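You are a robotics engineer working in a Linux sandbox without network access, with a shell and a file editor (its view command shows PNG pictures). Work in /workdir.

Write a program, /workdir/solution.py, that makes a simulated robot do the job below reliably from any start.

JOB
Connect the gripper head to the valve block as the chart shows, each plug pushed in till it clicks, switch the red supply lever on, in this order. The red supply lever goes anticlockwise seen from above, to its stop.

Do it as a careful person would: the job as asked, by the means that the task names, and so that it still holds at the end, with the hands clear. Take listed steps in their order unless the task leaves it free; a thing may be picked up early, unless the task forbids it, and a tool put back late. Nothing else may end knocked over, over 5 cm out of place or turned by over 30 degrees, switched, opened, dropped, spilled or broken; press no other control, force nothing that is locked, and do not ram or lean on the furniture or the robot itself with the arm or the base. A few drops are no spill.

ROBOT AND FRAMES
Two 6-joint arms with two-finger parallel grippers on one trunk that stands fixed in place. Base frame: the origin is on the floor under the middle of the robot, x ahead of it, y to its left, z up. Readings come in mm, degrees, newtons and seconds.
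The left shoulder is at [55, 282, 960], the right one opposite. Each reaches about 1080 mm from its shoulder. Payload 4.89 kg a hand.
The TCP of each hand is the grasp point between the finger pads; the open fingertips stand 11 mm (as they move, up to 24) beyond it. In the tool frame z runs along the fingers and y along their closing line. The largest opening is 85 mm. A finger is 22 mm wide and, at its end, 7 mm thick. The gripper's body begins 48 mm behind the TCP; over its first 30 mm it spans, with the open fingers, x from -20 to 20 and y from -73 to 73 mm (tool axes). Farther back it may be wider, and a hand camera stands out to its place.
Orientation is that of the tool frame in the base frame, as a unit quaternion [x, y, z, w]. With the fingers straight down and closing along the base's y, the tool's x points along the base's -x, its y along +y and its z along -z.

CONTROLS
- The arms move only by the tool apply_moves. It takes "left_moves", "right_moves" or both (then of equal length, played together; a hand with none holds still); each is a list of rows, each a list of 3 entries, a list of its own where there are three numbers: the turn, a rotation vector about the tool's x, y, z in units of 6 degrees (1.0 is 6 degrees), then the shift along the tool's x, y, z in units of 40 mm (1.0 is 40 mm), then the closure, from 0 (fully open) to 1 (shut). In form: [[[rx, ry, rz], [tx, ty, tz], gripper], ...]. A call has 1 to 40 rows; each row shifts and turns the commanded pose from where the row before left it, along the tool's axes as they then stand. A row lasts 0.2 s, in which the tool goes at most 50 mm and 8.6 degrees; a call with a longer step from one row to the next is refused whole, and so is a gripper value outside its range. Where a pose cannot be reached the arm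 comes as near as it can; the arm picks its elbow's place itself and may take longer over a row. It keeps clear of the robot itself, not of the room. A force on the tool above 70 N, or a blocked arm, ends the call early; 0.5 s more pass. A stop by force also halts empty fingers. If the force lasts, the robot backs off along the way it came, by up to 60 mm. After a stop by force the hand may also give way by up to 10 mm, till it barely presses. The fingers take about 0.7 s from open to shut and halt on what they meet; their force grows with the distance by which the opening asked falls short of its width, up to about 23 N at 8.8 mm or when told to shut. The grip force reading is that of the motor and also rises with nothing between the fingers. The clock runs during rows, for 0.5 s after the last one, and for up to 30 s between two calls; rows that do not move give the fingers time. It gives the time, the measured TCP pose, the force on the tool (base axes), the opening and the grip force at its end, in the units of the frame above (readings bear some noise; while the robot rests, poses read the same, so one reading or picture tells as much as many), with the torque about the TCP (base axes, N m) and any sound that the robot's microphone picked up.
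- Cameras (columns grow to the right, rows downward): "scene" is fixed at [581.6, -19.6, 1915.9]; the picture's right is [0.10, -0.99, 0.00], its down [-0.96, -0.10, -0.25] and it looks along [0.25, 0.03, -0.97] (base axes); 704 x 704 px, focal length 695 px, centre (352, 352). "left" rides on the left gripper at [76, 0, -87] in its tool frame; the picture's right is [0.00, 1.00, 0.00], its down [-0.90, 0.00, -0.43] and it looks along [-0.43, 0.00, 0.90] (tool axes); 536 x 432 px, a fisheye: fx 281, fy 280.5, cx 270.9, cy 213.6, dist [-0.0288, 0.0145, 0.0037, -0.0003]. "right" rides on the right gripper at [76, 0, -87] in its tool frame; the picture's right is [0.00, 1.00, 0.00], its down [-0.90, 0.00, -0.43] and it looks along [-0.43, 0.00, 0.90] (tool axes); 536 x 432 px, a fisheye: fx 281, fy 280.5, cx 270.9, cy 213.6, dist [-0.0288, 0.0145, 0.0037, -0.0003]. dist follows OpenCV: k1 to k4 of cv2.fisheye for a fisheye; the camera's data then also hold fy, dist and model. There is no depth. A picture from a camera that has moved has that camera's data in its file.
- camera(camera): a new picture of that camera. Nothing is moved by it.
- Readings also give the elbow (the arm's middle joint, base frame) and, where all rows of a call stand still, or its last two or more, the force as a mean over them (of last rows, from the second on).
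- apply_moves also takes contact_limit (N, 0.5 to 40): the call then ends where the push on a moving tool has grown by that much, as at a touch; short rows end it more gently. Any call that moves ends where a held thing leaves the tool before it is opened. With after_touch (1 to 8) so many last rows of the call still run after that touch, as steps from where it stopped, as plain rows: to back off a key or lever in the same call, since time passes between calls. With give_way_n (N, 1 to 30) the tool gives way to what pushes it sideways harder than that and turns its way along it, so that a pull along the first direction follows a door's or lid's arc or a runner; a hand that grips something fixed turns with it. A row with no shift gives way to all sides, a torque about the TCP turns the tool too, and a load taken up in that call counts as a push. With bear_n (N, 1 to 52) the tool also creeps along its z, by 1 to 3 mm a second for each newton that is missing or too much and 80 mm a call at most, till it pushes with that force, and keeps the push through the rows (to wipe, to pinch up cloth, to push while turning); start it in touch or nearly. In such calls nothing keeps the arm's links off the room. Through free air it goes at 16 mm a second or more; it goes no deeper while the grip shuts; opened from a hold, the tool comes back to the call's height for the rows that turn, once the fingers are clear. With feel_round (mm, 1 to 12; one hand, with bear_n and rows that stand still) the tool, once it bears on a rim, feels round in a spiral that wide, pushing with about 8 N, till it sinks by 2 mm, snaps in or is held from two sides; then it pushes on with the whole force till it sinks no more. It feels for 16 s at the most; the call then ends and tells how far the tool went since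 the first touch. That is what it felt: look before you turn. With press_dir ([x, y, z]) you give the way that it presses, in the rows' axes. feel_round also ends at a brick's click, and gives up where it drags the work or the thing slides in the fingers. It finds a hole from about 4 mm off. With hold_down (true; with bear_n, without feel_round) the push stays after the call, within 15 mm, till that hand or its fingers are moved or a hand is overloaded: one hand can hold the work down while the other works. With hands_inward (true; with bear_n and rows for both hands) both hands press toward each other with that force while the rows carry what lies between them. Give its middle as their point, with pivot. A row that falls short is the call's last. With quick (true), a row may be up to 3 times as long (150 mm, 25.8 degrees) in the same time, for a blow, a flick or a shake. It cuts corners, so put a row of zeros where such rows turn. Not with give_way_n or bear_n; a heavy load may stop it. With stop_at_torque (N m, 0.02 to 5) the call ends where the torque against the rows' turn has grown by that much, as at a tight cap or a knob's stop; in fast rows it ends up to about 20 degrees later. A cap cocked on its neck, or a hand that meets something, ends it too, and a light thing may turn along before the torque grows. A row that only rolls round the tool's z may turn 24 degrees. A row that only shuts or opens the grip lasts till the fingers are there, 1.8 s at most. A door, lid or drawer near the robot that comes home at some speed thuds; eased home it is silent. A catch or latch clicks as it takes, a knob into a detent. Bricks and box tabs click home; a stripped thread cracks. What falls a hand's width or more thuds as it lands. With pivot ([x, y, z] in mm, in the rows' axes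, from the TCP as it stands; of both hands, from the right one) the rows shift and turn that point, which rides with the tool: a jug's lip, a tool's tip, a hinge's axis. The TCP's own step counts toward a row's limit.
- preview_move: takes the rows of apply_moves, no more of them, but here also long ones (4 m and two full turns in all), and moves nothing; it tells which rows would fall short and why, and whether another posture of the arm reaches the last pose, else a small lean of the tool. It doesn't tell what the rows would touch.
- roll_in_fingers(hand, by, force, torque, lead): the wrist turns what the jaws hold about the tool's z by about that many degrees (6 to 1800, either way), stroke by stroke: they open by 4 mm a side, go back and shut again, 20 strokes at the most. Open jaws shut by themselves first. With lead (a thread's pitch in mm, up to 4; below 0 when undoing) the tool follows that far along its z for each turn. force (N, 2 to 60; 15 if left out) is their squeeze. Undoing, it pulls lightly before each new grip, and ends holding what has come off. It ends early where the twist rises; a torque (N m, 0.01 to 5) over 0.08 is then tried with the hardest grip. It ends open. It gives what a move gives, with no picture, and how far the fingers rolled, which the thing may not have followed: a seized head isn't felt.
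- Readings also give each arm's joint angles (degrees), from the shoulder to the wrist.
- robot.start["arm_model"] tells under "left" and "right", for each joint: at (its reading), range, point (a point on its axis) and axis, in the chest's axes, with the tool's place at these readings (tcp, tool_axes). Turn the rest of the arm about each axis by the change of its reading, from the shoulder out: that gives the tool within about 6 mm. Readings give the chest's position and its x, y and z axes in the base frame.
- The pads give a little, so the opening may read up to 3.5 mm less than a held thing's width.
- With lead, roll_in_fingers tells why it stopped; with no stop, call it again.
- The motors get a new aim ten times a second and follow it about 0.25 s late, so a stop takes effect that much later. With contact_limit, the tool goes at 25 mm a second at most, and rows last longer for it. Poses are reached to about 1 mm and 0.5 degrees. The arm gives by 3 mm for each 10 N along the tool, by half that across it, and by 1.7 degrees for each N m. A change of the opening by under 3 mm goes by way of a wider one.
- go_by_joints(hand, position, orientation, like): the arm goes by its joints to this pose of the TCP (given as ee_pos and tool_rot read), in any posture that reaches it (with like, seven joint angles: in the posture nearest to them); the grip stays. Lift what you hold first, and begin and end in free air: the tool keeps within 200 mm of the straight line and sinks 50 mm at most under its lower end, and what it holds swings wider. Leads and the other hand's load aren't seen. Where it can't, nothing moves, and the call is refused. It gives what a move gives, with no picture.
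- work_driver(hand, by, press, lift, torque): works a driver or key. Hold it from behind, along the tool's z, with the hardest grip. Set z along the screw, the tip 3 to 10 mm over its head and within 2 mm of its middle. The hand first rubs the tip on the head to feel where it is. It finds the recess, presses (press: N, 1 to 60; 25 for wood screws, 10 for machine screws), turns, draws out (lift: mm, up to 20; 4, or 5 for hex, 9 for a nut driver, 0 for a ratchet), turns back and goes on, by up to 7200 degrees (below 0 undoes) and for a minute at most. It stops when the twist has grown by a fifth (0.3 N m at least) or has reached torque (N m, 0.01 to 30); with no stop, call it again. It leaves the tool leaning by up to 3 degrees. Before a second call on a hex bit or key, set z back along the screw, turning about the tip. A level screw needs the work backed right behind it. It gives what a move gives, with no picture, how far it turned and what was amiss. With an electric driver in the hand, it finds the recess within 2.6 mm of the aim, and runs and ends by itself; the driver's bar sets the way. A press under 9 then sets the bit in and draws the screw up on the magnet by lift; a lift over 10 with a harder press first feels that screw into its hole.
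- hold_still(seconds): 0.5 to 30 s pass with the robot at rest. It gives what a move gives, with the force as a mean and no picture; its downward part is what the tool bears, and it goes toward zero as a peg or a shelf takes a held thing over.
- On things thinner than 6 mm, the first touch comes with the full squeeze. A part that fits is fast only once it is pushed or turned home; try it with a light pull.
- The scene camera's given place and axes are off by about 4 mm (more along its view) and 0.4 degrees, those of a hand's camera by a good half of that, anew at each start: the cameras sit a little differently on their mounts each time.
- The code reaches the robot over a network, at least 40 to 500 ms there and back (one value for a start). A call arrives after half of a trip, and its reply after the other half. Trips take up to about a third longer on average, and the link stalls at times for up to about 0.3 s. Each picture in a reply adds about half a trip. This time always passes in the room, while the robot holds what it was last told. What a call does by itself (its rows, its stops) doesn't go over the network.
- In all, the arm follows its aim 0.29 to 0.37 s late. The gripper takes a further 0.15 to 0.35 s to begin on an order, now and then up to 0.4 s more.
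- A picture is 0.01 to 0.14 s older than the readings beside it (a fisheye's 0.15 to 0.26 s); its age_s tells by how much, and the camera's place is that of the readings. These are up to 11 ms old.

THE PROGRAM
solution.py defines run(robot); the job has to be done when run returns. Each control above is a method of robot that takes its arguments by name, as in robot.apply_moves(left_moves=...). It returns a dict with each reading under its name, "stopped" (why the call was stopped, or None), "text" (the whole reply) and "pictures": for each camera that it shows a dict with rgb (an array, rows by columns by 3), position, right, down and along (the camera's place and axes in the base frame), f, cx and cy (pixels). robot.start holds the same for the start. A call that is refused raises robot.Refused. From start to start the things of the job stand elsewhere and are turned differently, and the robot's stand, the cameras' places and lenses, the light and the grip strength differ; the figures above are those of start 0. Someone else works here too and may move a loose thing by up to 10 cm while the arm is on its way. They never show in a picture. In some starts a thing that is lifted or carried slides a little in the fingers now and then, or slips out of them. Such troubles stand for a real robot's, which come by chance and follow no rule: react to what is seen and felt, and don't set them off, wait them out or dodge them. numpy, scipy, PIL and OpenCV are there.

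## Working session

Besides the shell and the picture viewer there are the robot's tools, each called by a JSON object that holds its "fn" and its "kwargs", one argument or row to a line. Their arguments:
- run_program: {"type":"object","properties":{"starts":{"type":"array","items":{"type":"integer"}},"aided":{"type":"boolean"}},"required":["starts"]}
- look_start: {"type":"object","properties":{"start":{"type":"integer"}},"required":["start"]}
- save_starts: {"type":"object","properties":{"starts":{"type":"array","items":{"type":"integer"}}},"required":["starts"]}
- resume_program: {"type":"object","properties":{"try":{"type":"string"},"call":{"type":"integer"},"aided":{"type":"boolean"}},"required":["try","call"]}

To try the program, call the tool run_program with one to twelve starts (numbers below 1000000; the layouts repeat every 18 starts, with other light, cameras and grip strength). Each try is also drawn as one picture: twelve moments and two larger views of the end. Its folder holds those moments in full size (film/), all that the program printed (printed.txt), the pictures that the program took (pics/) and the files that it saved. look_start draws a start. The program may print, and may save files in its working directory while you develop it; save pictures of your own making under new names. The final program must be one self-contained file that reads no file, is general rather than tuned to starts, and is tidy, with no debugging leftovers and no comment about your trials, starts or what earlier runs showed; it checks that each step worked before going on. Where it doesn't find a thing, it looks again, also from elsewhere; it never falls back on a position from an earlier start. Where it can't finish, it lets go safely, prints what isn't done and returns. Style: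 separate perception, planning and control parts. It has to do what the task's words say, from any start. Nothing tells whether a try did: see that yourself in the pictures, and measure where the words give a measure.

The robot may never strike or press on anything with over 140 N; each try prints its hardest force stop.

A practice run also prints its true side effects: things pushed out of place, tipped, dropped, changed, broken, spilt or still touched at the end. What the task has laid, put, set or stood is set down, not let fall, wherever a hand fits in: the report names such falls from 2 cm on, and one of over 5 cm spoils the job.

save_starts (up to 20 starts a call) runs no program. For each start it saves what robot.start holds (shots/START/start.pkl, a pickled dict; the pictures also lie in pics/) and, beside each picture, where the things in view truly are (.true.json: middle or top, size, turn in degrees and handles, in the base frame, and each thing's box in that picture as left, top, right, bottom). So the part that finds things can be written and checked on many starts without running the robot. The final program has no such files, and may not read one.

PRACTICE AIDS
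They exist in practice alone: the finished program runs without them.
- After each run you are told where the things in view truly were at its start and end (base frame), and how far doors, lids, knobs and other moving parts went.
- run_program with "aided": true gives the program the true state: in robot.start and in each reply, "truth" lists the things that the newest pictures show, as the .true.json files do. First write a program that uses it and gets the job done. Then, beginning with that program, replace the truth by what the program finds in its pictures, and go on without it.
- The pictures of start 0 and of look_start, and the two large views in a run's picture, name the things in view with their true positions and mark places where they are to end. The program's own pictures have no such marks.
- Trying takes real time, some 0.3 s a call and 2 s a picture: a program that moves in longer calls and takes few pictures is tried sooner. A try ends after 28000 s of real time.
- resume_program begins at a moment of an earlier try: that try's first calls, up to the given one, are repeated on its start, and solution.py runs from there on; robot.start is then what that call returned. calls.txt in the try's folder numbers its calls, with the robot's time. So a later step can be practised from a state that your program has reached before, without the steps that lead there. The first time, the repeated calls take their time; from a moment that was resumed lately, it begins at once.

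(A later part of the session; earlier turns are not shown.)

```bash
cd /workdir; cat src/50_job.py
```

```text
# ======================================================================================
# The job
# ======================================================================================

class Job:
    """Works lead by lead, always going on from what is known to be seated.

    A lead is lifted by one plug and its other plug is laid down in a free place; the held plug
    is seated, then the other one is picked up and seated too.
    """

    MAX_TROUBLES, MAX_STEPS = 30, 90
    DOUBTFUL_GAP, SURE_GAP = 1.0, 2.0
    LOOKOUT, LOOKOUT_TURNS = (520.0, 200.0, 1220.0), ((-10.0, 35.0), (-35.0, 25.0), (25.0, 25.0))
    PORT_VIEWS = [((-100, 110, 140), 0, 32), ((-70, 130, 110), -28, 15),
                  ((-75, 40, 110), 25, 30), ((-45, 80, 85), 0, 10)]
    CHART_VIEWS = [((20, 0, 350), 0, 62), ((-30, 0, 370), 0, 60), ((20, 60, 330), -12, 68)]
    LAYS = ((3.0, 0.0), (3.5, 25.0), (4.0, -25.0), (5.0, 0.0), (6.0, 45.0), (7.0, -45.0))
    FLANK, FRONT, REAR, CORNER = (0, 290, 290), (-60, 90, 270), (130, 200, 260), (-110, 280, 300)

    def __init__(self, robot):
        self.robot = robot
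        self.failures = (Trouble, robot.Refused, ValueError, LookupError, cv2.error)
        self.hands = Hands(robot)
        self.table = Table()
        self.bench = self.planner = self.pairs = None
        self.seated, self.doubted = set(), set()
        self.loose_end = (np.zeros(3), 0)  # where a half connected lead's free plug was put, and when
        self.other_end = np.zeros(3)  # roughly where the far end of the held lead is
        self.drags = self.misses = self.retakes = 0
        self.lever_on = False

    # ---- looking ----

    def take_in(self, view, middle=None, half=330.0, step=1.5):
        """Adds a view to what is known of the table; gives its top view and the plugs in it."""
        arm = self.hands.arm
        if middle is None:
            middle = self.bench.local(view.position) + 60.0 * heading(arm.yaw - self.bench.yaw)
        top = TopView(view, self.bench, middle, half, step, arm.width, FIXED_BOXES + seated_boxes(self.seated))
        return top, self.table.update(top)

    def sidestep(self):
        """A shift of the viewpoints, another one after each trouble."""
        return 40.0 * heading(137.0 * self.misses) - 30.0 * UP if self.misses else np.zeros(3)

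    def survey(self, side, spots):
        for spot in spots:
            self.take_in(self.hands.view_from(side, mirrored(side, spot) + self.sidestep()))

    def sides(self):
        """Both sides, the one at work first."""
        return sorted(SIDES, key=lambda side: self.hands.arms[side] is not self.hands.arm)

    def mate(self, port):
        return next(other for pair in self.pairs if port in pair for other in pair if other != port)

    def half_connected(self):
        """The (seated, empty) ports of the pairs that have one plug in."""
        return [(first, second) for pair in self.pairs for first, second in (pair, pair[::-1])
                if first in self.seated and second not in self.seated]

    def untouched(self):
        return [pair for pair in self.pairs if self.seated.isdisjoint(pair)]

    def find_fixture(self):
        """Finds the two blocks from high above, with both hands and the scene camera."""
        hands, views = self.hands, [View(self.robot.start["pictures"]["scene"])]
        for yaw, tilt in self.LOOKOUT_TURNS:
            for side in self.sides():
                hands.use(side)
                hands.arm.mount = np.zeros(6)
                hands.arm.go([(mirrored(side, self.LOOKOUT) + self.sidestep(), SIDES[side] * yaw, tilt)], settle=1)
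                views.append(hands.arm.look())
            hands.bench = find_bench(views[-4:])
            if hands.bench:
                return
        raise Trouble("the valve block and the gripper head aren't in sight")

    def measure_fixture(self):
        """Fixes the fixture's place and the cameras' mounts from close views of the ports."""
        hands, overviews, close_ups = self.hands, [], []
        for side in self.sides():
            overviews += [(side, hands.view_from(side, mirrored(side, spot))) for spot in (self.FLANK, self.FRONT)]
            hands.bench = find_bench([view for _, view in overviews], hands.bench) or hands.bench
            log("bench", hands.bench)  #DBG
            close_ups += [(side, hands.view_from(side, mirrored(side, spot), SIDES[side] * yaw, tilt, direct=True))
                          for spot, yaw, tilt in self.PORT_VIEWS]
        fit = calibrate(hands.bench, close_ups)
        if not fit:
            raise Trouble("the ports can't be made out")
        self.bench = hands.bench = fit[0]
        for side, arm in hands.arms.items():
            arm.mount = fit[1][side]
        for side, view in overviews:
            view = view.remounted(fit[1][side])
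            self.table.update(TopView(view, self.bench, self.bench.local(view.position) + [60.0, 0.0, 0.0], 330.0, 1.5))
        self.planner = Planner(self.bench, self.table, {side: arm.kinematics for side, arm in hands.arms.items()})

    def study_chart(self):
        for side, (spot, yaw, tilt) in itertools.product(self.sides(), self.CHART_VIEWS):
            self.pairs = read_chart(self.hands.view_from(side, spot, yaw, tilt), self.bench)
            if self.pairs:
                print("The chart says:", ", ".join("-".join(pair) for pair in self.pairs))
                return
        raise Trouble("the chart can't be read")

    def find_loose_end(self, port):
        """The free plug of the lead that is seated in a port, or None where it can't be told from other plugs."""
        expected, since = self.loose_end
        kind, tail = PORT_KIND[port], seated_tail(port)
        over = lambda point: (np.clip(point[0], -130.0, 0.0) + 40.0, point[1], 270.0)
        looks = [(self.sides()[0], over((2 * expected + tail) / 3))]
        looks += [(side, mirrored(side, spot)) for side in sorted(SIDES, key=lambda s: -SIDES[s] * expected[1])
                  for spot in ((-130, 100, 300), self.CORNER, self.REAR)]
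        candidates, alone = [], all(PORT_KIND[pair[0]] != kind for pair in self.untouched())
        for side, spot in looks:
            top, found = self.take_in(self.hands.view_from(side, spot + self.sidestep()))
            found = [plug for plug in found if plug.kind == kind]
            for plug in (plug for plug in found if np.linalg.norm(plug.centre - tail) < LEAD_LENGTH + 10.0):
                others = [(other.along(PLUG_TAIL), other.yaw) for other in found if other is not plug]
                links = trace(top, plug, [(top.apparent(tail), 0.0)] + others)[1] > 0.75
                score = ((plug.since > since) + np.exp(-np.sum((plug.centre - expected) ** 2) / 110.0 ** 2)
                         + 1.2 * links[0] - 1.2 * links[1:].any())
                log("   candidate", plug.centre, "%.0f" % plug.yaw, plug.since > since, links, "%.2f" % score)  #DBG
                candidates.append((score, plug))
            score, plug = max(candidates, key=lambda candidate: candidate[0], default=(0.0, None))
            if score > (0.5 if alone else 1.4):
                return plug
        return None

    def find_lead(self, pairs):
        """Looks round the table till a lead for one of the pairs is easy to take; gives the best grasp or None."""
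        kinds = {PORT_KIND[pair[0]] for pair in pairs}

        def urgency(sides):
            plugs = (plug for plug in self.table.plugs if plug.kind in kinds and side_of(plug.centre) in sides)
            return max(map(exposure, plugs), default=-1.0)

        near, far = sorted(self.sides(), key=lambda side: -round(3.0 * urgency([side])))
        for side, spots in ((near, ()), (near, (self.FRONT, self.FLANK)), (far, (self.FRONT, self.FLANK)),
                            (far, (self.REAR, self.CORNER)), (near, (self.REAR, self.CORNER))):
            self.survey(side, spots)
            grasp = self.planner.first_grasp(pairs, self.seated, self.sides()[0])
            good = grasp and grasp.cost < 4.0 + 4.0 * exposure(grasp.plug)
            if good and (spots or exposure(grasp.plug) > urgency(SIDES) - 0.3):
                break
            if sum(plug.kind in kinds for plug in self.table.fresh()) >= 2 * len(pairs):
                break
        return grasp

    def look_over(self, spot):
        viewpoint = np.array([np.clip(spot[0], -150.0, 90.0) + 20.0, spot[1], 250.0]) + self.sidestep()
        return self.take_in(self.hands.view_from(side_of(spot), viewpoint))[0]

    def gaps(self, side):
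        """How far the plugs stand out of the block on one side, by port name."""
        view = self.hands.view_from(side, mirrored(side, (-20, 110, 150)), 0.0, 10.0)
        top = TopView(view, self.bench, mirrored(side, (-20, 110, 0)), 130.0, 0.8, z=PORT_Z)
        return gaps_in_ports(top, BLOCK_PORTS[side])

    def gap(self, port):
        """How far the plug in a port stands out, taken as 0 where it is there but hidden."""
        gap = self.gaps(side_of(seated_tail(port)))[port]
        if gap > 8.0 and self.is_empty(port):
            self.unseat(port)
            raise Trouble(f"port {port} is empty")
        return gap if gap < PLUG_TIP else 0.0

    def is_empty(self, port):
        view = self.hands.view_from(side_of(seated_tail(port)), (-75.0, PORT_Y[port], 110.0), 0.0, 20.0)
        return bool(find_holes(view, Colours(view), self.bench, 2.5, [port]))

    # ---- working ----

    def tug(self):
        """The hardest pull on a lead that may be caught on others; a little more after each trouble."""
        return min(8.0 + 1.5 * self.misses, 20.0)

    def pick(self, grasp, buried=False):
        """Looks at the plug from just above it, and takes it; gently where it may catch on other cables."""
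        hands, planner, aimed = self.hands, self.planner, grasp.plug
        hands.use(grasp.side)
        hands.arm.aim_fingers(grasp.opening)
        hands.travel(planner.hover(grasp), grasp.yaw, grasp.tilt)
        view = hands.arm.look()
        found = self.take_in(view, aimed.centre, 110.0, 0.8)[1]
        if not any(plug.matches(aimed) for plug in found):
            found = TopView(view, self.bench, aimed.centre, 50.0, 0.8, hands.arm.width, boxes=()).plugs()
        plug = next((plug for plug in found if plug.matches(aimed)), None)
        exact = plug and planner.refit(grasp, plug, self.seated)
        log("   hover", plug and (plug.centre - aimed.centre, round(plug.yaw - aimed.yaw), round(plug.misfit, 2)), exact and (round(exact.cost, 1), exact.twist))  #DBG
        planner.setbacks.append(grasp)
        if not exact:
            raise Trouble("the plug doesn't lie as it seemed to")
        self.table.disturb()
        log("   crowding %.2f" % self.table.crowding(plug))  #DBG
        may_catch = self.seated and (buried or self.table.crowding(plug) > 0.06)
        hands.take(exact, self.tug() if may_catch else None)
        planner.setbacks.pop()
        self.table.take_off(plug)

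    def draw_out(self, plug, rival):
        """Pulls a loose plug aside by its cable, unless that is no easier than the rival grasp on the plug."""
        hands, planner = self.hands, self.planner
        outside = np.copysign(310.0, plug.centre[1])
        for spot in (plug.along(-70.0), (60.0, outside), (-100.0, outside)):
            course = trace(self.look_over(spot), plug, length=250.0)[0]
            grasp = planner.cable_grasp(plug.kind, course, self.seated)
            if grasp or rival:
                break
        if not grasp or (rival and rival.cost < grasp.cost + 2.0):
            return False
        way = drag_way(grasp.plug.centre, plug, planner.spot_aside(plug))
        log("DRAG", grasp.side, grasp.plug.centre, "yaw %.0f tilt %.0f cost %.1f to" % (grasp.plug.yaw, grasp.tilt, grasp.cost), way[-1])  #DBG
        self.drags += 1
        planner.setbacks.append(grasp)
        hands.use(grasp.side)
        hands.arm.aim_fingers(20.0)
        hands.travel(planner.hover(grasp), grasp.yaw, grasp.tilt)
        self.table.disturb()
        hands.drag_cable(grasp, way, tug=7.0)
        return True

    def lay_out(self, over, **lift):
        """Lifts the held lead over a point and lays its far plug down, over again till that lies easy to take.

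        Gives the port that the held plug is to go into.
        """
        hands, planner, since = self.hands, self.planner, self.table.clock
        grasp, tried = hands.held.source, []
        for limit, swing in self.LAYS:
            landing = planner.landing(grasp, self.untouched(), self.seated, swing, tried)
            if not landing:
                continue
            hands.lift_free(over, landing.pose, **lift)
            self.other_end, second = landing.spot, self.mate(landing.port)
            hands.lay(landing.pose, landing.port)
            found = self.take_in(hands.arm.look())[1]
            plug = min((plug for plug in found if plug.kind == grasp.plug.kind and plug.since > since),
                       key=lambda plug: np.linalg.norm(plug.centre - landing.spot), default=None)
            onward = plug and planner.second_grasp(plug, second, self.seated, grasp.side)
            log("   laid", landing.spot, plug and (plug.centre - landing.spot, round(plug.yaw)), onward and round(onward.cost, 1), "for", landing.port)  #DBG
            cost = onward.cost + planner.risk(onward, landing.port, second, self.seated) if onward else np.inf
            if cost < limit + 0.5 * self.misses:
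                self.other_end, self.loose_end = plug.centre, (plug.centre, since)
                return landing.port
            tried.append(landing.spot)
            over, lift = landing.spot, {"contact_limit": self.tug()} if self.seated else {}
            if plug:
                self.table.take_off(plug)
        raise Trouble("the lead's far plug doesn't come to lie where it can be taken")

    def begin_lead(self, pairs):
        """Takes a loose lead and seats one of its plugs."""
        grasp = self.find_lead(pairs)
        if not grasp or grasp.cost > 8.0 + 4.0 * self.drags:
            wanted = [plug for plug in self.table.fresh() if any(plug.kind == PORT_KIND[pair[0]] for pair in pairs)]
            wanted.sort(key=lambda plug: plug.centre[0] + 60.0 * self.planner.failures_at(plug.along(-50.0), 60.0))
            if any(self.draw_out(plug, grasp) for plug in ([grasp.plug] if grasp else wanted)):
                return
            if not grasp:
                self.planner.setbacks.clear()
                raise Trouble("the loose leads can't be reached" if wanted else "no loose lead is in sight")
        log("LEAD", "x", grasp.side, grasp.plug.centre, "yaw %.0f tilt %.0f twist %.0f cost %.1f" % (grasp.plug.yaw, grasp.tilt, grasp.twist, grasp.cost), "plugs", len(self.table.fresh()))  #DBG
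        self.other_end = grasp.plug.along(-150.0)
        self.pick(grasp, buried=exposure(grasp.plug) > 0.2)
        self.plug_into(self.lay_out(grasp.plug.centre))

    def begin_anew(self, port, free_end):
        """Unplugs a half connected lead, to lay its free end down in a better place."""
        hands = self.hands
        log("RETAKE", port)  #DBG
        self.retakes += 1
        if not hands.pull_out(port, self.gap(port)):
            raise Trouble(f"the plug in port {port} doesn't come out")
        self.unseat(port)
        self.table.disturb()
        if free_end:
            self.table.take_off(free_end)
        self.other_end = self.loose_end[0]
        self.plug_into(self.lay_out((-150.0, (PORT_Y[port] + self.other_end[1]) / 2.0), contact_limit=self.tug()))

    def finish_lead(self, first, second):
        """Seats the free plug of the lead that hangs from the first port."""
        plug = self.find_loose_end(first)
        grasp = plug and self.planner.second_grasp(plug, second, self.seated, self.hands.arm.side)
        if plug:
            self.loose_end = (plug.centre, self.loose_end[1])
        if not grasp or grasp.cost > 5.0 + 2.0 * self.retakes:
            return self.begin_anew(first, plug)
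        log("END ", second, grasp.side, grasp.plug.centre, "yaw %.0f tilt %.0f twist %.0f cost %.1f" % (grasp.plug.yaw, grasp.tilt, grasp.twist, grasp.cost))  #DBG
        self.other_end = np.array([-60.0, PORT_Y[first], PLUG_RADIUS])
        self.pick(grasp)
        self.loose_end = (np.array([-70.0, PORT_Y[second], PLUG_RADIUS]), self.table.clock)
        if not self.planner.can_insert(grasp.side, second, grasp.tilt):
            return self.put_aside()
        self.plug_into(second)
        self.retakes = 0

    def plug_into(self, port):
        clicked = self.hands.insert(port)
        self.seated.add(port)
        if not clicked:
            self.make_sure(port)
        self.drags = self.misses = 0
        print(f"Port {port}: the plug is home.")

    def unseat(self, port):
        self.seated.discard(port)
        if self.mate(port) in self.seated:
            self.other_end = np.array([-60.0, PORT_Y[self.mate(port)], PLUG_RADIUS])
            self.loose_end = (np.array([-70.0, PORT_Y[port], PLUG_RADIUS]), self.table.clock)

    def make_sure(self, port):
        """Presses the plug in a port home, or else sets it in anew, till it is seen to sit fully in."""
        hands, gap = self.hands, self.gap(port)
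        for attempt in range(5):
            if attempt % 2 == 0:
                hands.press_home(port, gap)
            elif hands.pull_out(port, gap):
                self.unseat(port)
                hands.insert(port)
                self.seated.add(port)
            gap = self.gap(port)
            if gap < self.SURE_GAP:
                return
        raise Trouble(f"the plug in port {port} doesn't stay home")

    def put_aside(self):
        """Lays the held plug down before the blocks, its cable drawn along them to its other end."""
        spot, yaw = self.planner.resting_place(self.hands.arm.side, self.hands.held.tilt, self.other_end, self.seated)
        self.hands.set_down(spot, yaw)
        self.loose_end = (spot, self.table.clock)

    def recover(self):
        """Empties the hand and takes it away from the work."""
        hands = self.hands
        try:
            if hands.held and hands.arm.holding and hands.arm.guard and hands.arm.stopped:
                self.planner.setbacks.append(hands.held.source)
                self.loose_end = (hands.held.source.plug.centre, self.table.clock)
                hands.put_back()
            elif hands.held and hands.arm.holding:
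                self.put_aside()
        except self.failures as trouble:
            print("Trouble:", trouble)
        if hands.arm and hands.bench:
            hands.let_go()

    def check_ports(self):
        """Looks whether every plug still sits fully in its port, and sees to any that doesn't."""
        for _ in range(4):
            doubtful = [port for side in self.sides() for port, gap in self.gaps(side).items()
                        if (self.SURE_GAP < gap < np.inf if port in self.doubted else gap > self.DOUBTFUL_GAP)]
            if not doubtful:
                return
            for port in doubtful:
                self.doubted.add(port)
                self.make_sure(port)
        raise Trouble("the plugs don't all stay home")

    def switch_on(self):
        hands = self.hands
        ways = [(side, tilt) for tilt in (0.0, 10.0, 20.0, 30.0) for side in self.sides()
                if self.planner.reaches_lever(side, tilt)]
        if not ways:
            raise Trouble("the lever is out of reach")
        side, tilt = ways[0]
        over = LEVER_PIVOT + [30.0, 0.0, 110.0]
        angle = lever_angle(hands.view_from(side, over, 0.0, tilt), self.bench)
        log("lever at", angle)  #DBG
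        if angle is None:
            raise Trouble("the lever isn't in sight")
        if angle < -3.0:
            hands.push_lever(self.planner.lever_stroke(angle, tilt), tilt)
            angle = lever_angle(hands.view_from(side, over, 0.0, tilt), self.bench)
        log("lever at", angle)  #DBG
        if angle is None or angle < -3.0:
            raise Trouble("the lever hasn't reached its stop")
        self.lever_on = True

    # ---- the order of the work ----

    def step(self):
        if not self.planner:
            self.find_fixture()
            self.measure_fixture()
        elif not self.pairs:
            self.study_chart()
        elif self.half_connected():
            self.finish_lead(*self.half_connected()[0])
        elif self.untouched():
            self.begin_lead(self.untouched())
        else:
            self.check_ports()
            self.switch_on()

    def report(self):
        empty = sorted(set(PORT_Y) - self.seated)
        if empty:
            print(f"Not done: these ports have no plug: {', '.join(empty)}.")
        print("Done: all leads are connected and the supply is on." if self.lever_on
              else "Not done: the supply is not switched on.")

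    def run(self):
        troubles = 0
        for _ in range(self.MAX_STEPS):
            if self.lever_on or troubles >= self.MAX_TROUBLES:
                break
            try:
                self.step()
            except self.failures as trouble:
                print("Trouble:", trouble)
                if not isinstance(trouble, Trouble): log("Traceback", __import__("traceback").format_exc())  #DBG
                troubles += 1
                self.misses += 1
                self.recover()
        self.hands.rest()
        self.report()


def run(robot):
    Job(robot).run()
```

```bash
cd /workdir; cat src/10_geometry.py src/20_perception.py src/21_ports.py
```

```text
"""Hook a gripper head up to a valve block as the chart shows, then switch the supply on.

Lengths are in mm, angles in degrees, forces in N.  The "bench" frame has its origin on the
table top between the two blocks, in the plane of the port mouths; x points into the ports,
y to the left and z up.
"""
import copy
import itertools
from dataclasses import dataclass

import cv2
import numpy as np
from scipy import ndimage
from scipy.optimize import least_squares, linear_sum_assignment, minimize
from scipy.spatial.transform import Rotation

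# ======================================================================================
# Shapes of the parts
# ======================================================================================

AIR, SENSOR = "air line", "sensor lead"
VALVE_PORTS, HEAD_PORTS = "123456", "ABCDEF"
BLOCK_PORTS = {"left": VALVE_PORTS, "right": HEAD_PORTS}
PORT_Y = dict(zip(VALVE_PORTS + HEAD_PORTS, np.r_[195:24:-34, -25:-196:-34].astype(float)))
PORT_KIND = dict(zip(VALVE_PORTS + HEAD_PORTS, ([AIR] * 4 + [SENSOR] * 2) * 2))
PORT_Z = 45.0
BAR_Z = 86.0
LEVER_PIVOT = np.array([30.0, 52.0, 108.0])

# Boxes in the bench frame, as (low corner, high corner).
BLOCK_BOXES = [((-4, -219, 0), (104, 219, 5)), ((2, -213, 0), (34, 213, 87)),
               ((34, -205, 0), (90, 208, 94)), ((85, 40, 0), (112, 75, 70)),
               ((18, 5, 86), (42, 70, 117))]
CHART_BOXES = [((212, -228, 115), (300, 228, 400)), ((228, 170, 0), (280, 215, 120)),
               ((228, -215, 0), (280, -170, 120))]
FIXED_BOXES = BLOCK_BOXES + CHART_BOXES
WALL_BOX = ((340, -1500, -500), (500, 1500, 1500))
TABLE_LOW, TABLE_HIGH = np.array([-216.0, -447.0]), np.array([336.0, 440.0])
CHART_FOOT, CHART_LEAN = np.array([215.0, 0.0, 120.0]), 14.0

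# Along a plug's axis, from its middle: strain relief, coloured body, collar, pin.
PLUG_TAIL, BODY_REAR, BODY_FRONT, COLLAR_FRONT, PLUG_TIP = -24.0, -14.0, 2.0, 11.0, 24.0
PLUG_RADIUS, RELIEF_RADIUS = 7.0, 3.2
PIN_RADIUS = {AIR: 2.9, SENSOR: 4.0}
SEATED_DEPTH = 12.0
LEAD_LENGTH = 410.0

FINGER_REACH, FINGER_HALF_WIDTH, FINGER_THICKNESS, FULL_OPENING = 24.0, 11.0, 7.0, 85.0
CAMERA_IN_TOOL = np.array([76.0, 0.0, -87.0])
CAMERA_AXES_IN_TOOL = np.array([[0.0, -0.903, -0.43], [1.0, 0.0, 0.0], [0.0, -0.43, 0.903]])
UP = np.array([0.0, 0.0, 1.0])


# ======================================================================================
# Geometry
# ======================================================================================

def wrap(angle):
    return (angle + 180.0) % 360.0 - 180.0


def heading(yaw):
    return np.array([np.cos(np.radians(yaw)), np.sin(np.radians(yaw)), 0.0])


def bearing(vector):
    return np.degrees(np.arctan2(vector[1], vector[0]))


def turned(yaw):
    return np.column_stack([heading(yaw), heading(yaw + 90.0), UP])


def tool_axes(yaw, tilt):
    """Fingers down, swung forward by tilt; the camera looks along yaw."""
    c, s = np.cos(np.radians(tilt)), np.sin(np.radians(tilt))
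    return turned(yaw) @ np.array([[-c, 0.0, s], [0.0, 1.0, 0.0], [-s, 0.0, -c]])


def grid(*axes):
    return np.stack(np.meshgrid(*axes, indexing="ij"), axis=-1).astype(float)


def lattice(*axes):
    """The points of a grid, as a list."""
    return grid(*axes).reshape(-1, len(axes))


def box_distance(points, boxes):
    gaps = [np.maximum(np.maximum(np.subtract(low, points), points - np.array(high)), 0.0)
            for low, high in boxes]
    return np.min([np.linalg.norm(gap, axis=-1) for gap in gaps], axis=0)


def hidden_by(boxes, eye, points):
    """Whether the line from the eye to each point passes through one of the boxes."""
    hidden = np.zeros(points.shape[:-1], bool)
    inverse = 1.0 / (points - eye + 1e-9)
    for low, high in boxes:
        a, b = (np.array(low) - eye) * inverse, (np.array(high) - eye) * inverse
        enter, leave = np.minimum(a, b).max(axis=-1), np.maximum(a, b).min(axis=-1)
        hidden |= (enter < leave) & (enter < 1.0) & (leave > 0.0)
    return hidden


def edge_distance(points):
    """How far bench points lie inside the table's edge."""
    return np.minimum(points[..., :2] - TABLE_LOW, TABLE_HIGH - points[..., :2]).min(axis=-1)


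def side_of(point):
    return "left" if point[1] > 0 else "right"


def seated_tail(name):
    return np.array([PLUG_TAIL - SEATED_DEPTH, PORT_Y[name], PORT_Z])


def seated_boxes(names):
    return [(seated_tail(n) - [0, 9, 9], (0, PORT_Y[n] + 9, PORT_Z + 9)) for n in names]


@dataclass
class Bench:
    origin: np.ndarray
    yaw: float

    def world(self, points):
        return np.asarray(points, float) @ turned(self.yaw).T + self.origin

    def local(self, points):
        return (np.asarray(points, float) - self.origin) @ turned(self.yaw)

    def port(self, name):
        return self.world([0.0, PORT_Y[name], PORT_Z])

    @property
    def table_z(self):
        return self.origin[2]


class View:
    """A picture with its camera model."""

    def __init__(self, picture):
        self.rgb = np.asarray(picture["rgb"])
        self.position = np.array(picture["position"], float)
        left, _, right = np.linalg.svd(np.array([picture[k] for k in ("right", "down", "along")], float).T)
        self.axes = left @ right
        self.focal = np.array([picture["f"], picture.get("fy", picture["f"])], float)
        self.centre = np.array([picture["cx"], picture["cy"]], float)
        self.fisheye = picture.get("model") == "fisheye"
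        self.dist = np.array(picture.get("dist", np.zeros(4)), float)[:4]

    def remounted(self, error):
        """The same view, with the camera shifted and turned in its own axes."""
        view = copy.copy(self)
        view.position = self.position + self.axes @ error[:3]
        view.axes = self.axes @ Rotation.from_rotvec(error[3:], degrees=True).as_matrix()
        return view

    def _stretch(self, angle):
        return np.polyval(np.r_[self.dist[::-1], 1.0], angle * angle)

    def project(self, points):
        q = (np.asarray(points, float) - self.position) @ self.axes
        if self.fisheye:
            radius = np.hypot(q[..., 0], q[..., 1]) + 1e-9
            angle = np.minimum(np.arctan2(radius, q[..., 2]), 1.5)
            scale = angle * self._stretch(angle) / radius
        else:
            scale = 1.0 / np.maximum(q[..., 2], 1e-3)
        return self.centre + self.focal * q[..., :2] * scale[..., None]

    def rays(self, pixels):
        xy = (np.asarray(pixels, float) - self.centre) / self.focal
        radius = np.linalg.norm(xy, axis=-1) + 1e-9
        angle = radius if self.fisheye else np.arctan(radius)
        for _ in range(6 if self.fisheye else 0):
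            angle = radius / self._stretch(angle)
        local = np.concatenate([xy * (np.sin(angle) / radius)[..., None], np.cos(angle)[..., None]], axis=-1)
        return local @ self.axes.T

    def at_height(self, pixels, z):
        rays = self.rays(pixels)
        return self.position + rays * ((z - self.position[2]) / np.minimum(rays[..., 2], -1e-3))[..., None]

    def sample(self, image, points):
        """Values of an image of this view at a 2-D array of points in the room; 0 outside."""
        pixels = self.project(points).astype(np.float32)
        return cv2.remap(image, pixels[..., 0], pixels[..., 1], cv2.INTER_LINEAR)


class Kinematics:
    """Reach of one arm, from the joint axes that the robot reports."""

    def __init__(self, start, side):
        model = start["arm_model"][side]
        points, axes = np.array(model["point"], float), np.array(model["axis"], float)
        chest = np.array(start["chest position"], float)
        tool_z = np.array(model["tool_axes"][2], float)
        wrist = points[5] + axes[5] * ((points[6] - points[5]) @ axes[5])
        in_plane = lambda a, b: np.linalg.norm(np.cross(points[a] - points[b], axes[1]))
        self.base = chest + points[0]
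        self.offset = (wrist - points[0]) @ axes[1]
        self.upper_arm, self.forearm = in_plane(3, 1), in_plane(4, 3)
        self.wrist_link = np.linalg.norm(wrist - points[5])
        self.tool_length = (np.array(model["tcp"]) - wrist) @ tool_z

    def posture(self, position, yaw, tilt):
        """Length in hand before the elbow is straight, and the last joint's turn from its middle."""
        axes = tool_axes(yaw, tilt)
        wrist = position - self.tool_length * axes[:, 2] - self.base
        plane = bearing(wrist) - np.degrees(np.arcsin(np.clip(self.offset / np.hypot(*wrist[:2]), -1, 1)))
        across = heading(plane + 90.0)
        link = np.cross(axes[:, 2], across)
        link /= np.linalg.norm(link)
        spare = self.upper_arm + self.forearm - np.linalg.norm(wrist - self.wrist_link * link - self.offset * across)
        roll = np.degrees(np.arctan2(-link @ axes[:, 1], -link @ axes[:, 0]))
        return spare, (yaw - plane) + wrap(roll - (yaw - plane))

    def reaches(self, position, yaw, tilt, margin=8.0):
        spare, roll = self.posture(position, yaw, tilt)
        return spare > margin and abs(roll) < 170.0

    def nearest(self, position, yaw, tilt, margin=4.0):
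        """The position, drawn in towards the shoulder as far as its reach needs."""
        position = np.array(position, float)
        for _ in range(8):
            spare = self.posture(position, yaw, tilt)[0]
            if spare >= margin:
                break
            position -= (margin + 0.5 - spare) * heading(bearing(position - self.base))
        return position


# ======================================================================================
# Perception
# ======================================================================================

def ramp(values, low, high):
    return np.clip((values - low) / (high - low), 0.0, 1.0).astype(np.float32)


class Colours:
    """Soft masks of the job's colours in a view, free of the picture's colour cast."""

    TABLE_TINT = np.array([0.06, -0.11])

    def __init__(self, view):
        smooth = cv2.GaussianBlur(view.rgb.astype(np.float32), (0, 0), 0.6)
        levels = np.log(smooth + 8.0)
        tint = np.stack([levels[..., 0] - levels[..., 1], levels[..., 2] - levels[..., 1]], axis=-1)
        self.light = levels.mean(axis=-1)
        table = self.TABLE_TINT
        for reach in (0.16, 0.08):
            near = np.linalg.norm(tint - table, axis=-1) < reach
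            if near.sum() > 500:
                bright = near & (self.light >= np.percentile(self.light[near], 70))
                table = np.median(tint[bright], axis=0)
        red, blue = np.moveaxis(tint - table, -1, 0).astype(np.float32)
        self.blueness = blue - red
        self.greenness = -red - np.maximum(blue + 0.2, 0.0)
        self.body = {AIR: ramp(blue + 0.5 * red, 0.2, 0.4) * ramp(-red, 0.0, 0.08),
                     SENSOR: ramp(np.minimum(-red, -blue), 0.08, 0.25)}
        self.layers = np.dstack([self.light, red, blue])
        self.red = ramp(red, 0.35, 0.55) * ramp(blue, -0.4, -0.25)
        self.yellow = ramp(-blue, 0.25, 0.45) * ramp(red, -0.05, 0.05)


def landmark_points():
    """Points on top of the fixture: yellow ones, red ones, and ones that are neither."""
    yellow = lattice([9, 14, 20, 25, 30], np.linspace(-209, -11, 23), [BAR_Z])
    red = lattice([27, 30, 33], np.linspace(11, 63, 10), [115])
    plain = np.vstack([lattice([12, 20], np.linspace(80, 205, 12), [BAR_Z]),
                       lattice([39], np.r_[-170:-49:10], [BAR_Z]),
                       lattice([12, 20, 28], [-232, 10], [BAR_Z]),
                       lattice([30], [-2, 2, 72, 76], [115])])
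    return yellow, red, plain


def bench_scores(sights, bench):
    """How well the yellow bar and the red lever fit each (view, yellow, red) sight; above 1 it takes both."""
    bar, lever, plain = (bench.world(points)[None] for points in landmark_points())
    return np.array([view.sample(yellow, bar).mean() + 0.6 * view.sample(red, lever).mean()
                     - 0.6 * view.sample(yellow, plain[:, :-4]).mean() - 0.2 * view.sample(red, plain[:, -4:]).mean()
                     for view, yellow, red in sights])


def find_bench(views, guess=None):
    """Rough place of the two blocks; None unless two views agree on it, since one alone doesn't fix the height."""
    colours = [Colours(view) for view in views]

    def sights(blur):
        return [(view, cv2.GaussianBlur(c.yellow, (0, 0), blur), cv2.GaussianBlur(c.red, (0, 0), blur))
                for view, c in zip(views, colours)]

    def posed(x):
        return Bench(np.array(x[:3]), x[3])

    coarse, fine = sights(2.0), sights(0.8)
    guesses = [(0.0, (*guess.origin, guess.yaw))] if guess else []
    for view, c in zip(views, [] if guess else colours):
        stats, centres = cv2.connectedComponentsWithStats((c.red > 0.5).astype(np.uint8))[2:]
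        blobs = [k for k in np.argsort(-stats[:, cv2.CC_STAT_AREA]) if k and stats[k, cv2.CC_STAT_AREA] > 25]
        for k, z, yaw in itertools.product(blobs[:2], range(550, 951, 40), range(-80, 81, 5)):
            lever = view.at_height(centres[k], z + LEVER_PIVOT[2])
            x = np.r_[lever - turned(yaw) @ (LEVER_PIVOT - [0, 14, 0]), yaw]
            guesses.append((bench_scores(coarse, posed(x)).mean(), tuple(x)))
    if not guesses:
        return None
    best = np.array(max(guesses)[1])
    along = (best[:3] - views[0].position) / np.linalg.norm(best[:3] - views[0].position)
    steps = np.array([[0, 0, 0, 0], [5, 0, 0, 0], [0, 5, 0, 0], [*(25 * along), 0], [0, 0, 0, 2]])
    for stage in (coarse, fine):
        best = minimize(lambda x: -bench_scores(stage, posed(x)).mean(), best, method="Nelder-Mead",
                        options={"initial_simplex": best + steps, "xatol": 0.3, "fatol": 1e-3}).x
    log("   scores", bench_scores(fine, posed(best)) * 10, best)  #DBG
    return posed(best) if np.sum(bench_scores(fine, posed(best)) > 1.15) >= 2 else None


def lever_angle(view, bench):
    """Where the red handle points, in the bench frame, or None where it isn't seen."""
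    angles = np.arange(-130.0, 60.0)
    handle = lattice(np.arange(16.0, 43.0, 2.0), [-4.0, 0.0, 4.0], [6.0])
    points = np.array([LEVER_PIVOT + handle @ turned(angle).T for angle in angles])
    cover = view.sample(Colours(view).red, bench.world(points)).mean(axis=1)
    return angles[cover > 0.9 * cover.max()].mean() if cover.max() > 0.6 else None


def face_patch(view, image, bench, name, half, step=0.25):
    """The image around a port as seen from straight ahead, with the points that it shows."""
    span = np.arange(-half, half + step / 2, step)
    points = bench.world(grid([0.0], PORT_Y[name] + span, PORT_Z + span)[0])
    return view.sample(image, points), points


def find_holes(view, colours, bench, search, names=PORT_Y):
    """Pixels of the empty ports' holes, by port name."""
    holes = {}
    for name in names:
        sight = bench.local(view.position) - [0.0, PORT_Y[name], PORT_Z]
        if -sight[0] < 0.66 * np.linalg.norm(sight):
            continue
        air = PORT_KIND[name] == AIR
        reach = 7.0 if search < 5 else 10.0
        span = np.arange(-reach, reach + 0.1, 0.25)
        radius = np.hypot(*np.meshgrid(span, span))
        ring = cv2.GaussianBlur(((radius > (3.8 if air else 4.6)) & (radius < 8.5)).astype(np.float32), (0, 0), 4)
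        patch, points = face_patch(view, colours.blueness if air else colours.greenness, bench, name, reach + search)
        if air or search >= 5:
            patch = np.maximum(patch, 0.0)
        match = cv2.matchTemplate(patch, ring, cv2.TM_CCOEFF_NORMED, mask=(radius <= reach).astype(np.float32))
        match = np.nan_to_num(match, nan=0.0, posinf=0.0, neginf=0.0)
        row, column = np.unravel_index(match.argmax(), match.shape)
        inside = 0 < row < len(match) - 1 and 0 < column < len(match) - 1
        if inside and match[row, column] > 0.7 and patch.max() > (0.35 if air else 0.1):
            holes[name] = view.project(points[row + len(span) // 2, column + len(span) // 2])
    return holes


def calibrate(bench, views):
    """Fits the bench and the hand cameras' mounts to the ports in (side, view) pairs.

    Returns the bench and the mount error for each side, or None where too few ports agree.
    """
    colours = [Colours(view) for _, view in views]
    x = np.r_[bench.origin, bench.yaw, np.zeros(12)]

    def unpack(x):
        return Bench(x[:3], x[3]), {"left": x[4:10], "right": x[10:16]}

    def misses(x, holes):
        bench, mounts = unpack(x)
        return np.vstack([view.remounted(mounts[side]).project([bench.port(n) for n in found]) - list(found.values())
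                          for (side, view), found in zip(views, holes) if found])

    prior = 0.25 / np.tile([1.5, 1.5, 4.0, 0.25, 0.25, 0.25], 2)
    for search, scale in ((15.0, 2.0), (12.0, 1.5), (6.0, 0.7), (2.5, 0.3)):
        bench, mounts = unpack(x)
        holes = [find_holes(view.remounted(mounts[side]), c, bench, search) for (side, view), c in zip(views, colours)]
        if sum(len(found) for found in holes) < 8:
            return None
        x = least_squares(lambda x: np.r_[misses(x, holes).ravel(), prior * x[4:]], x, loss="soft_l1", f_scale=scale).x
    errors = np.linalg.norm(misses(x, holes), axis=1)
    print("calibration", len(errors), [len(h) for h in holes], np.percentile(errors, [50, 90]).round(2), x.round(2))  #DBG
    return unpack(x) if np.sum(errors < 1.0) >= 4 * len(views) else None
```

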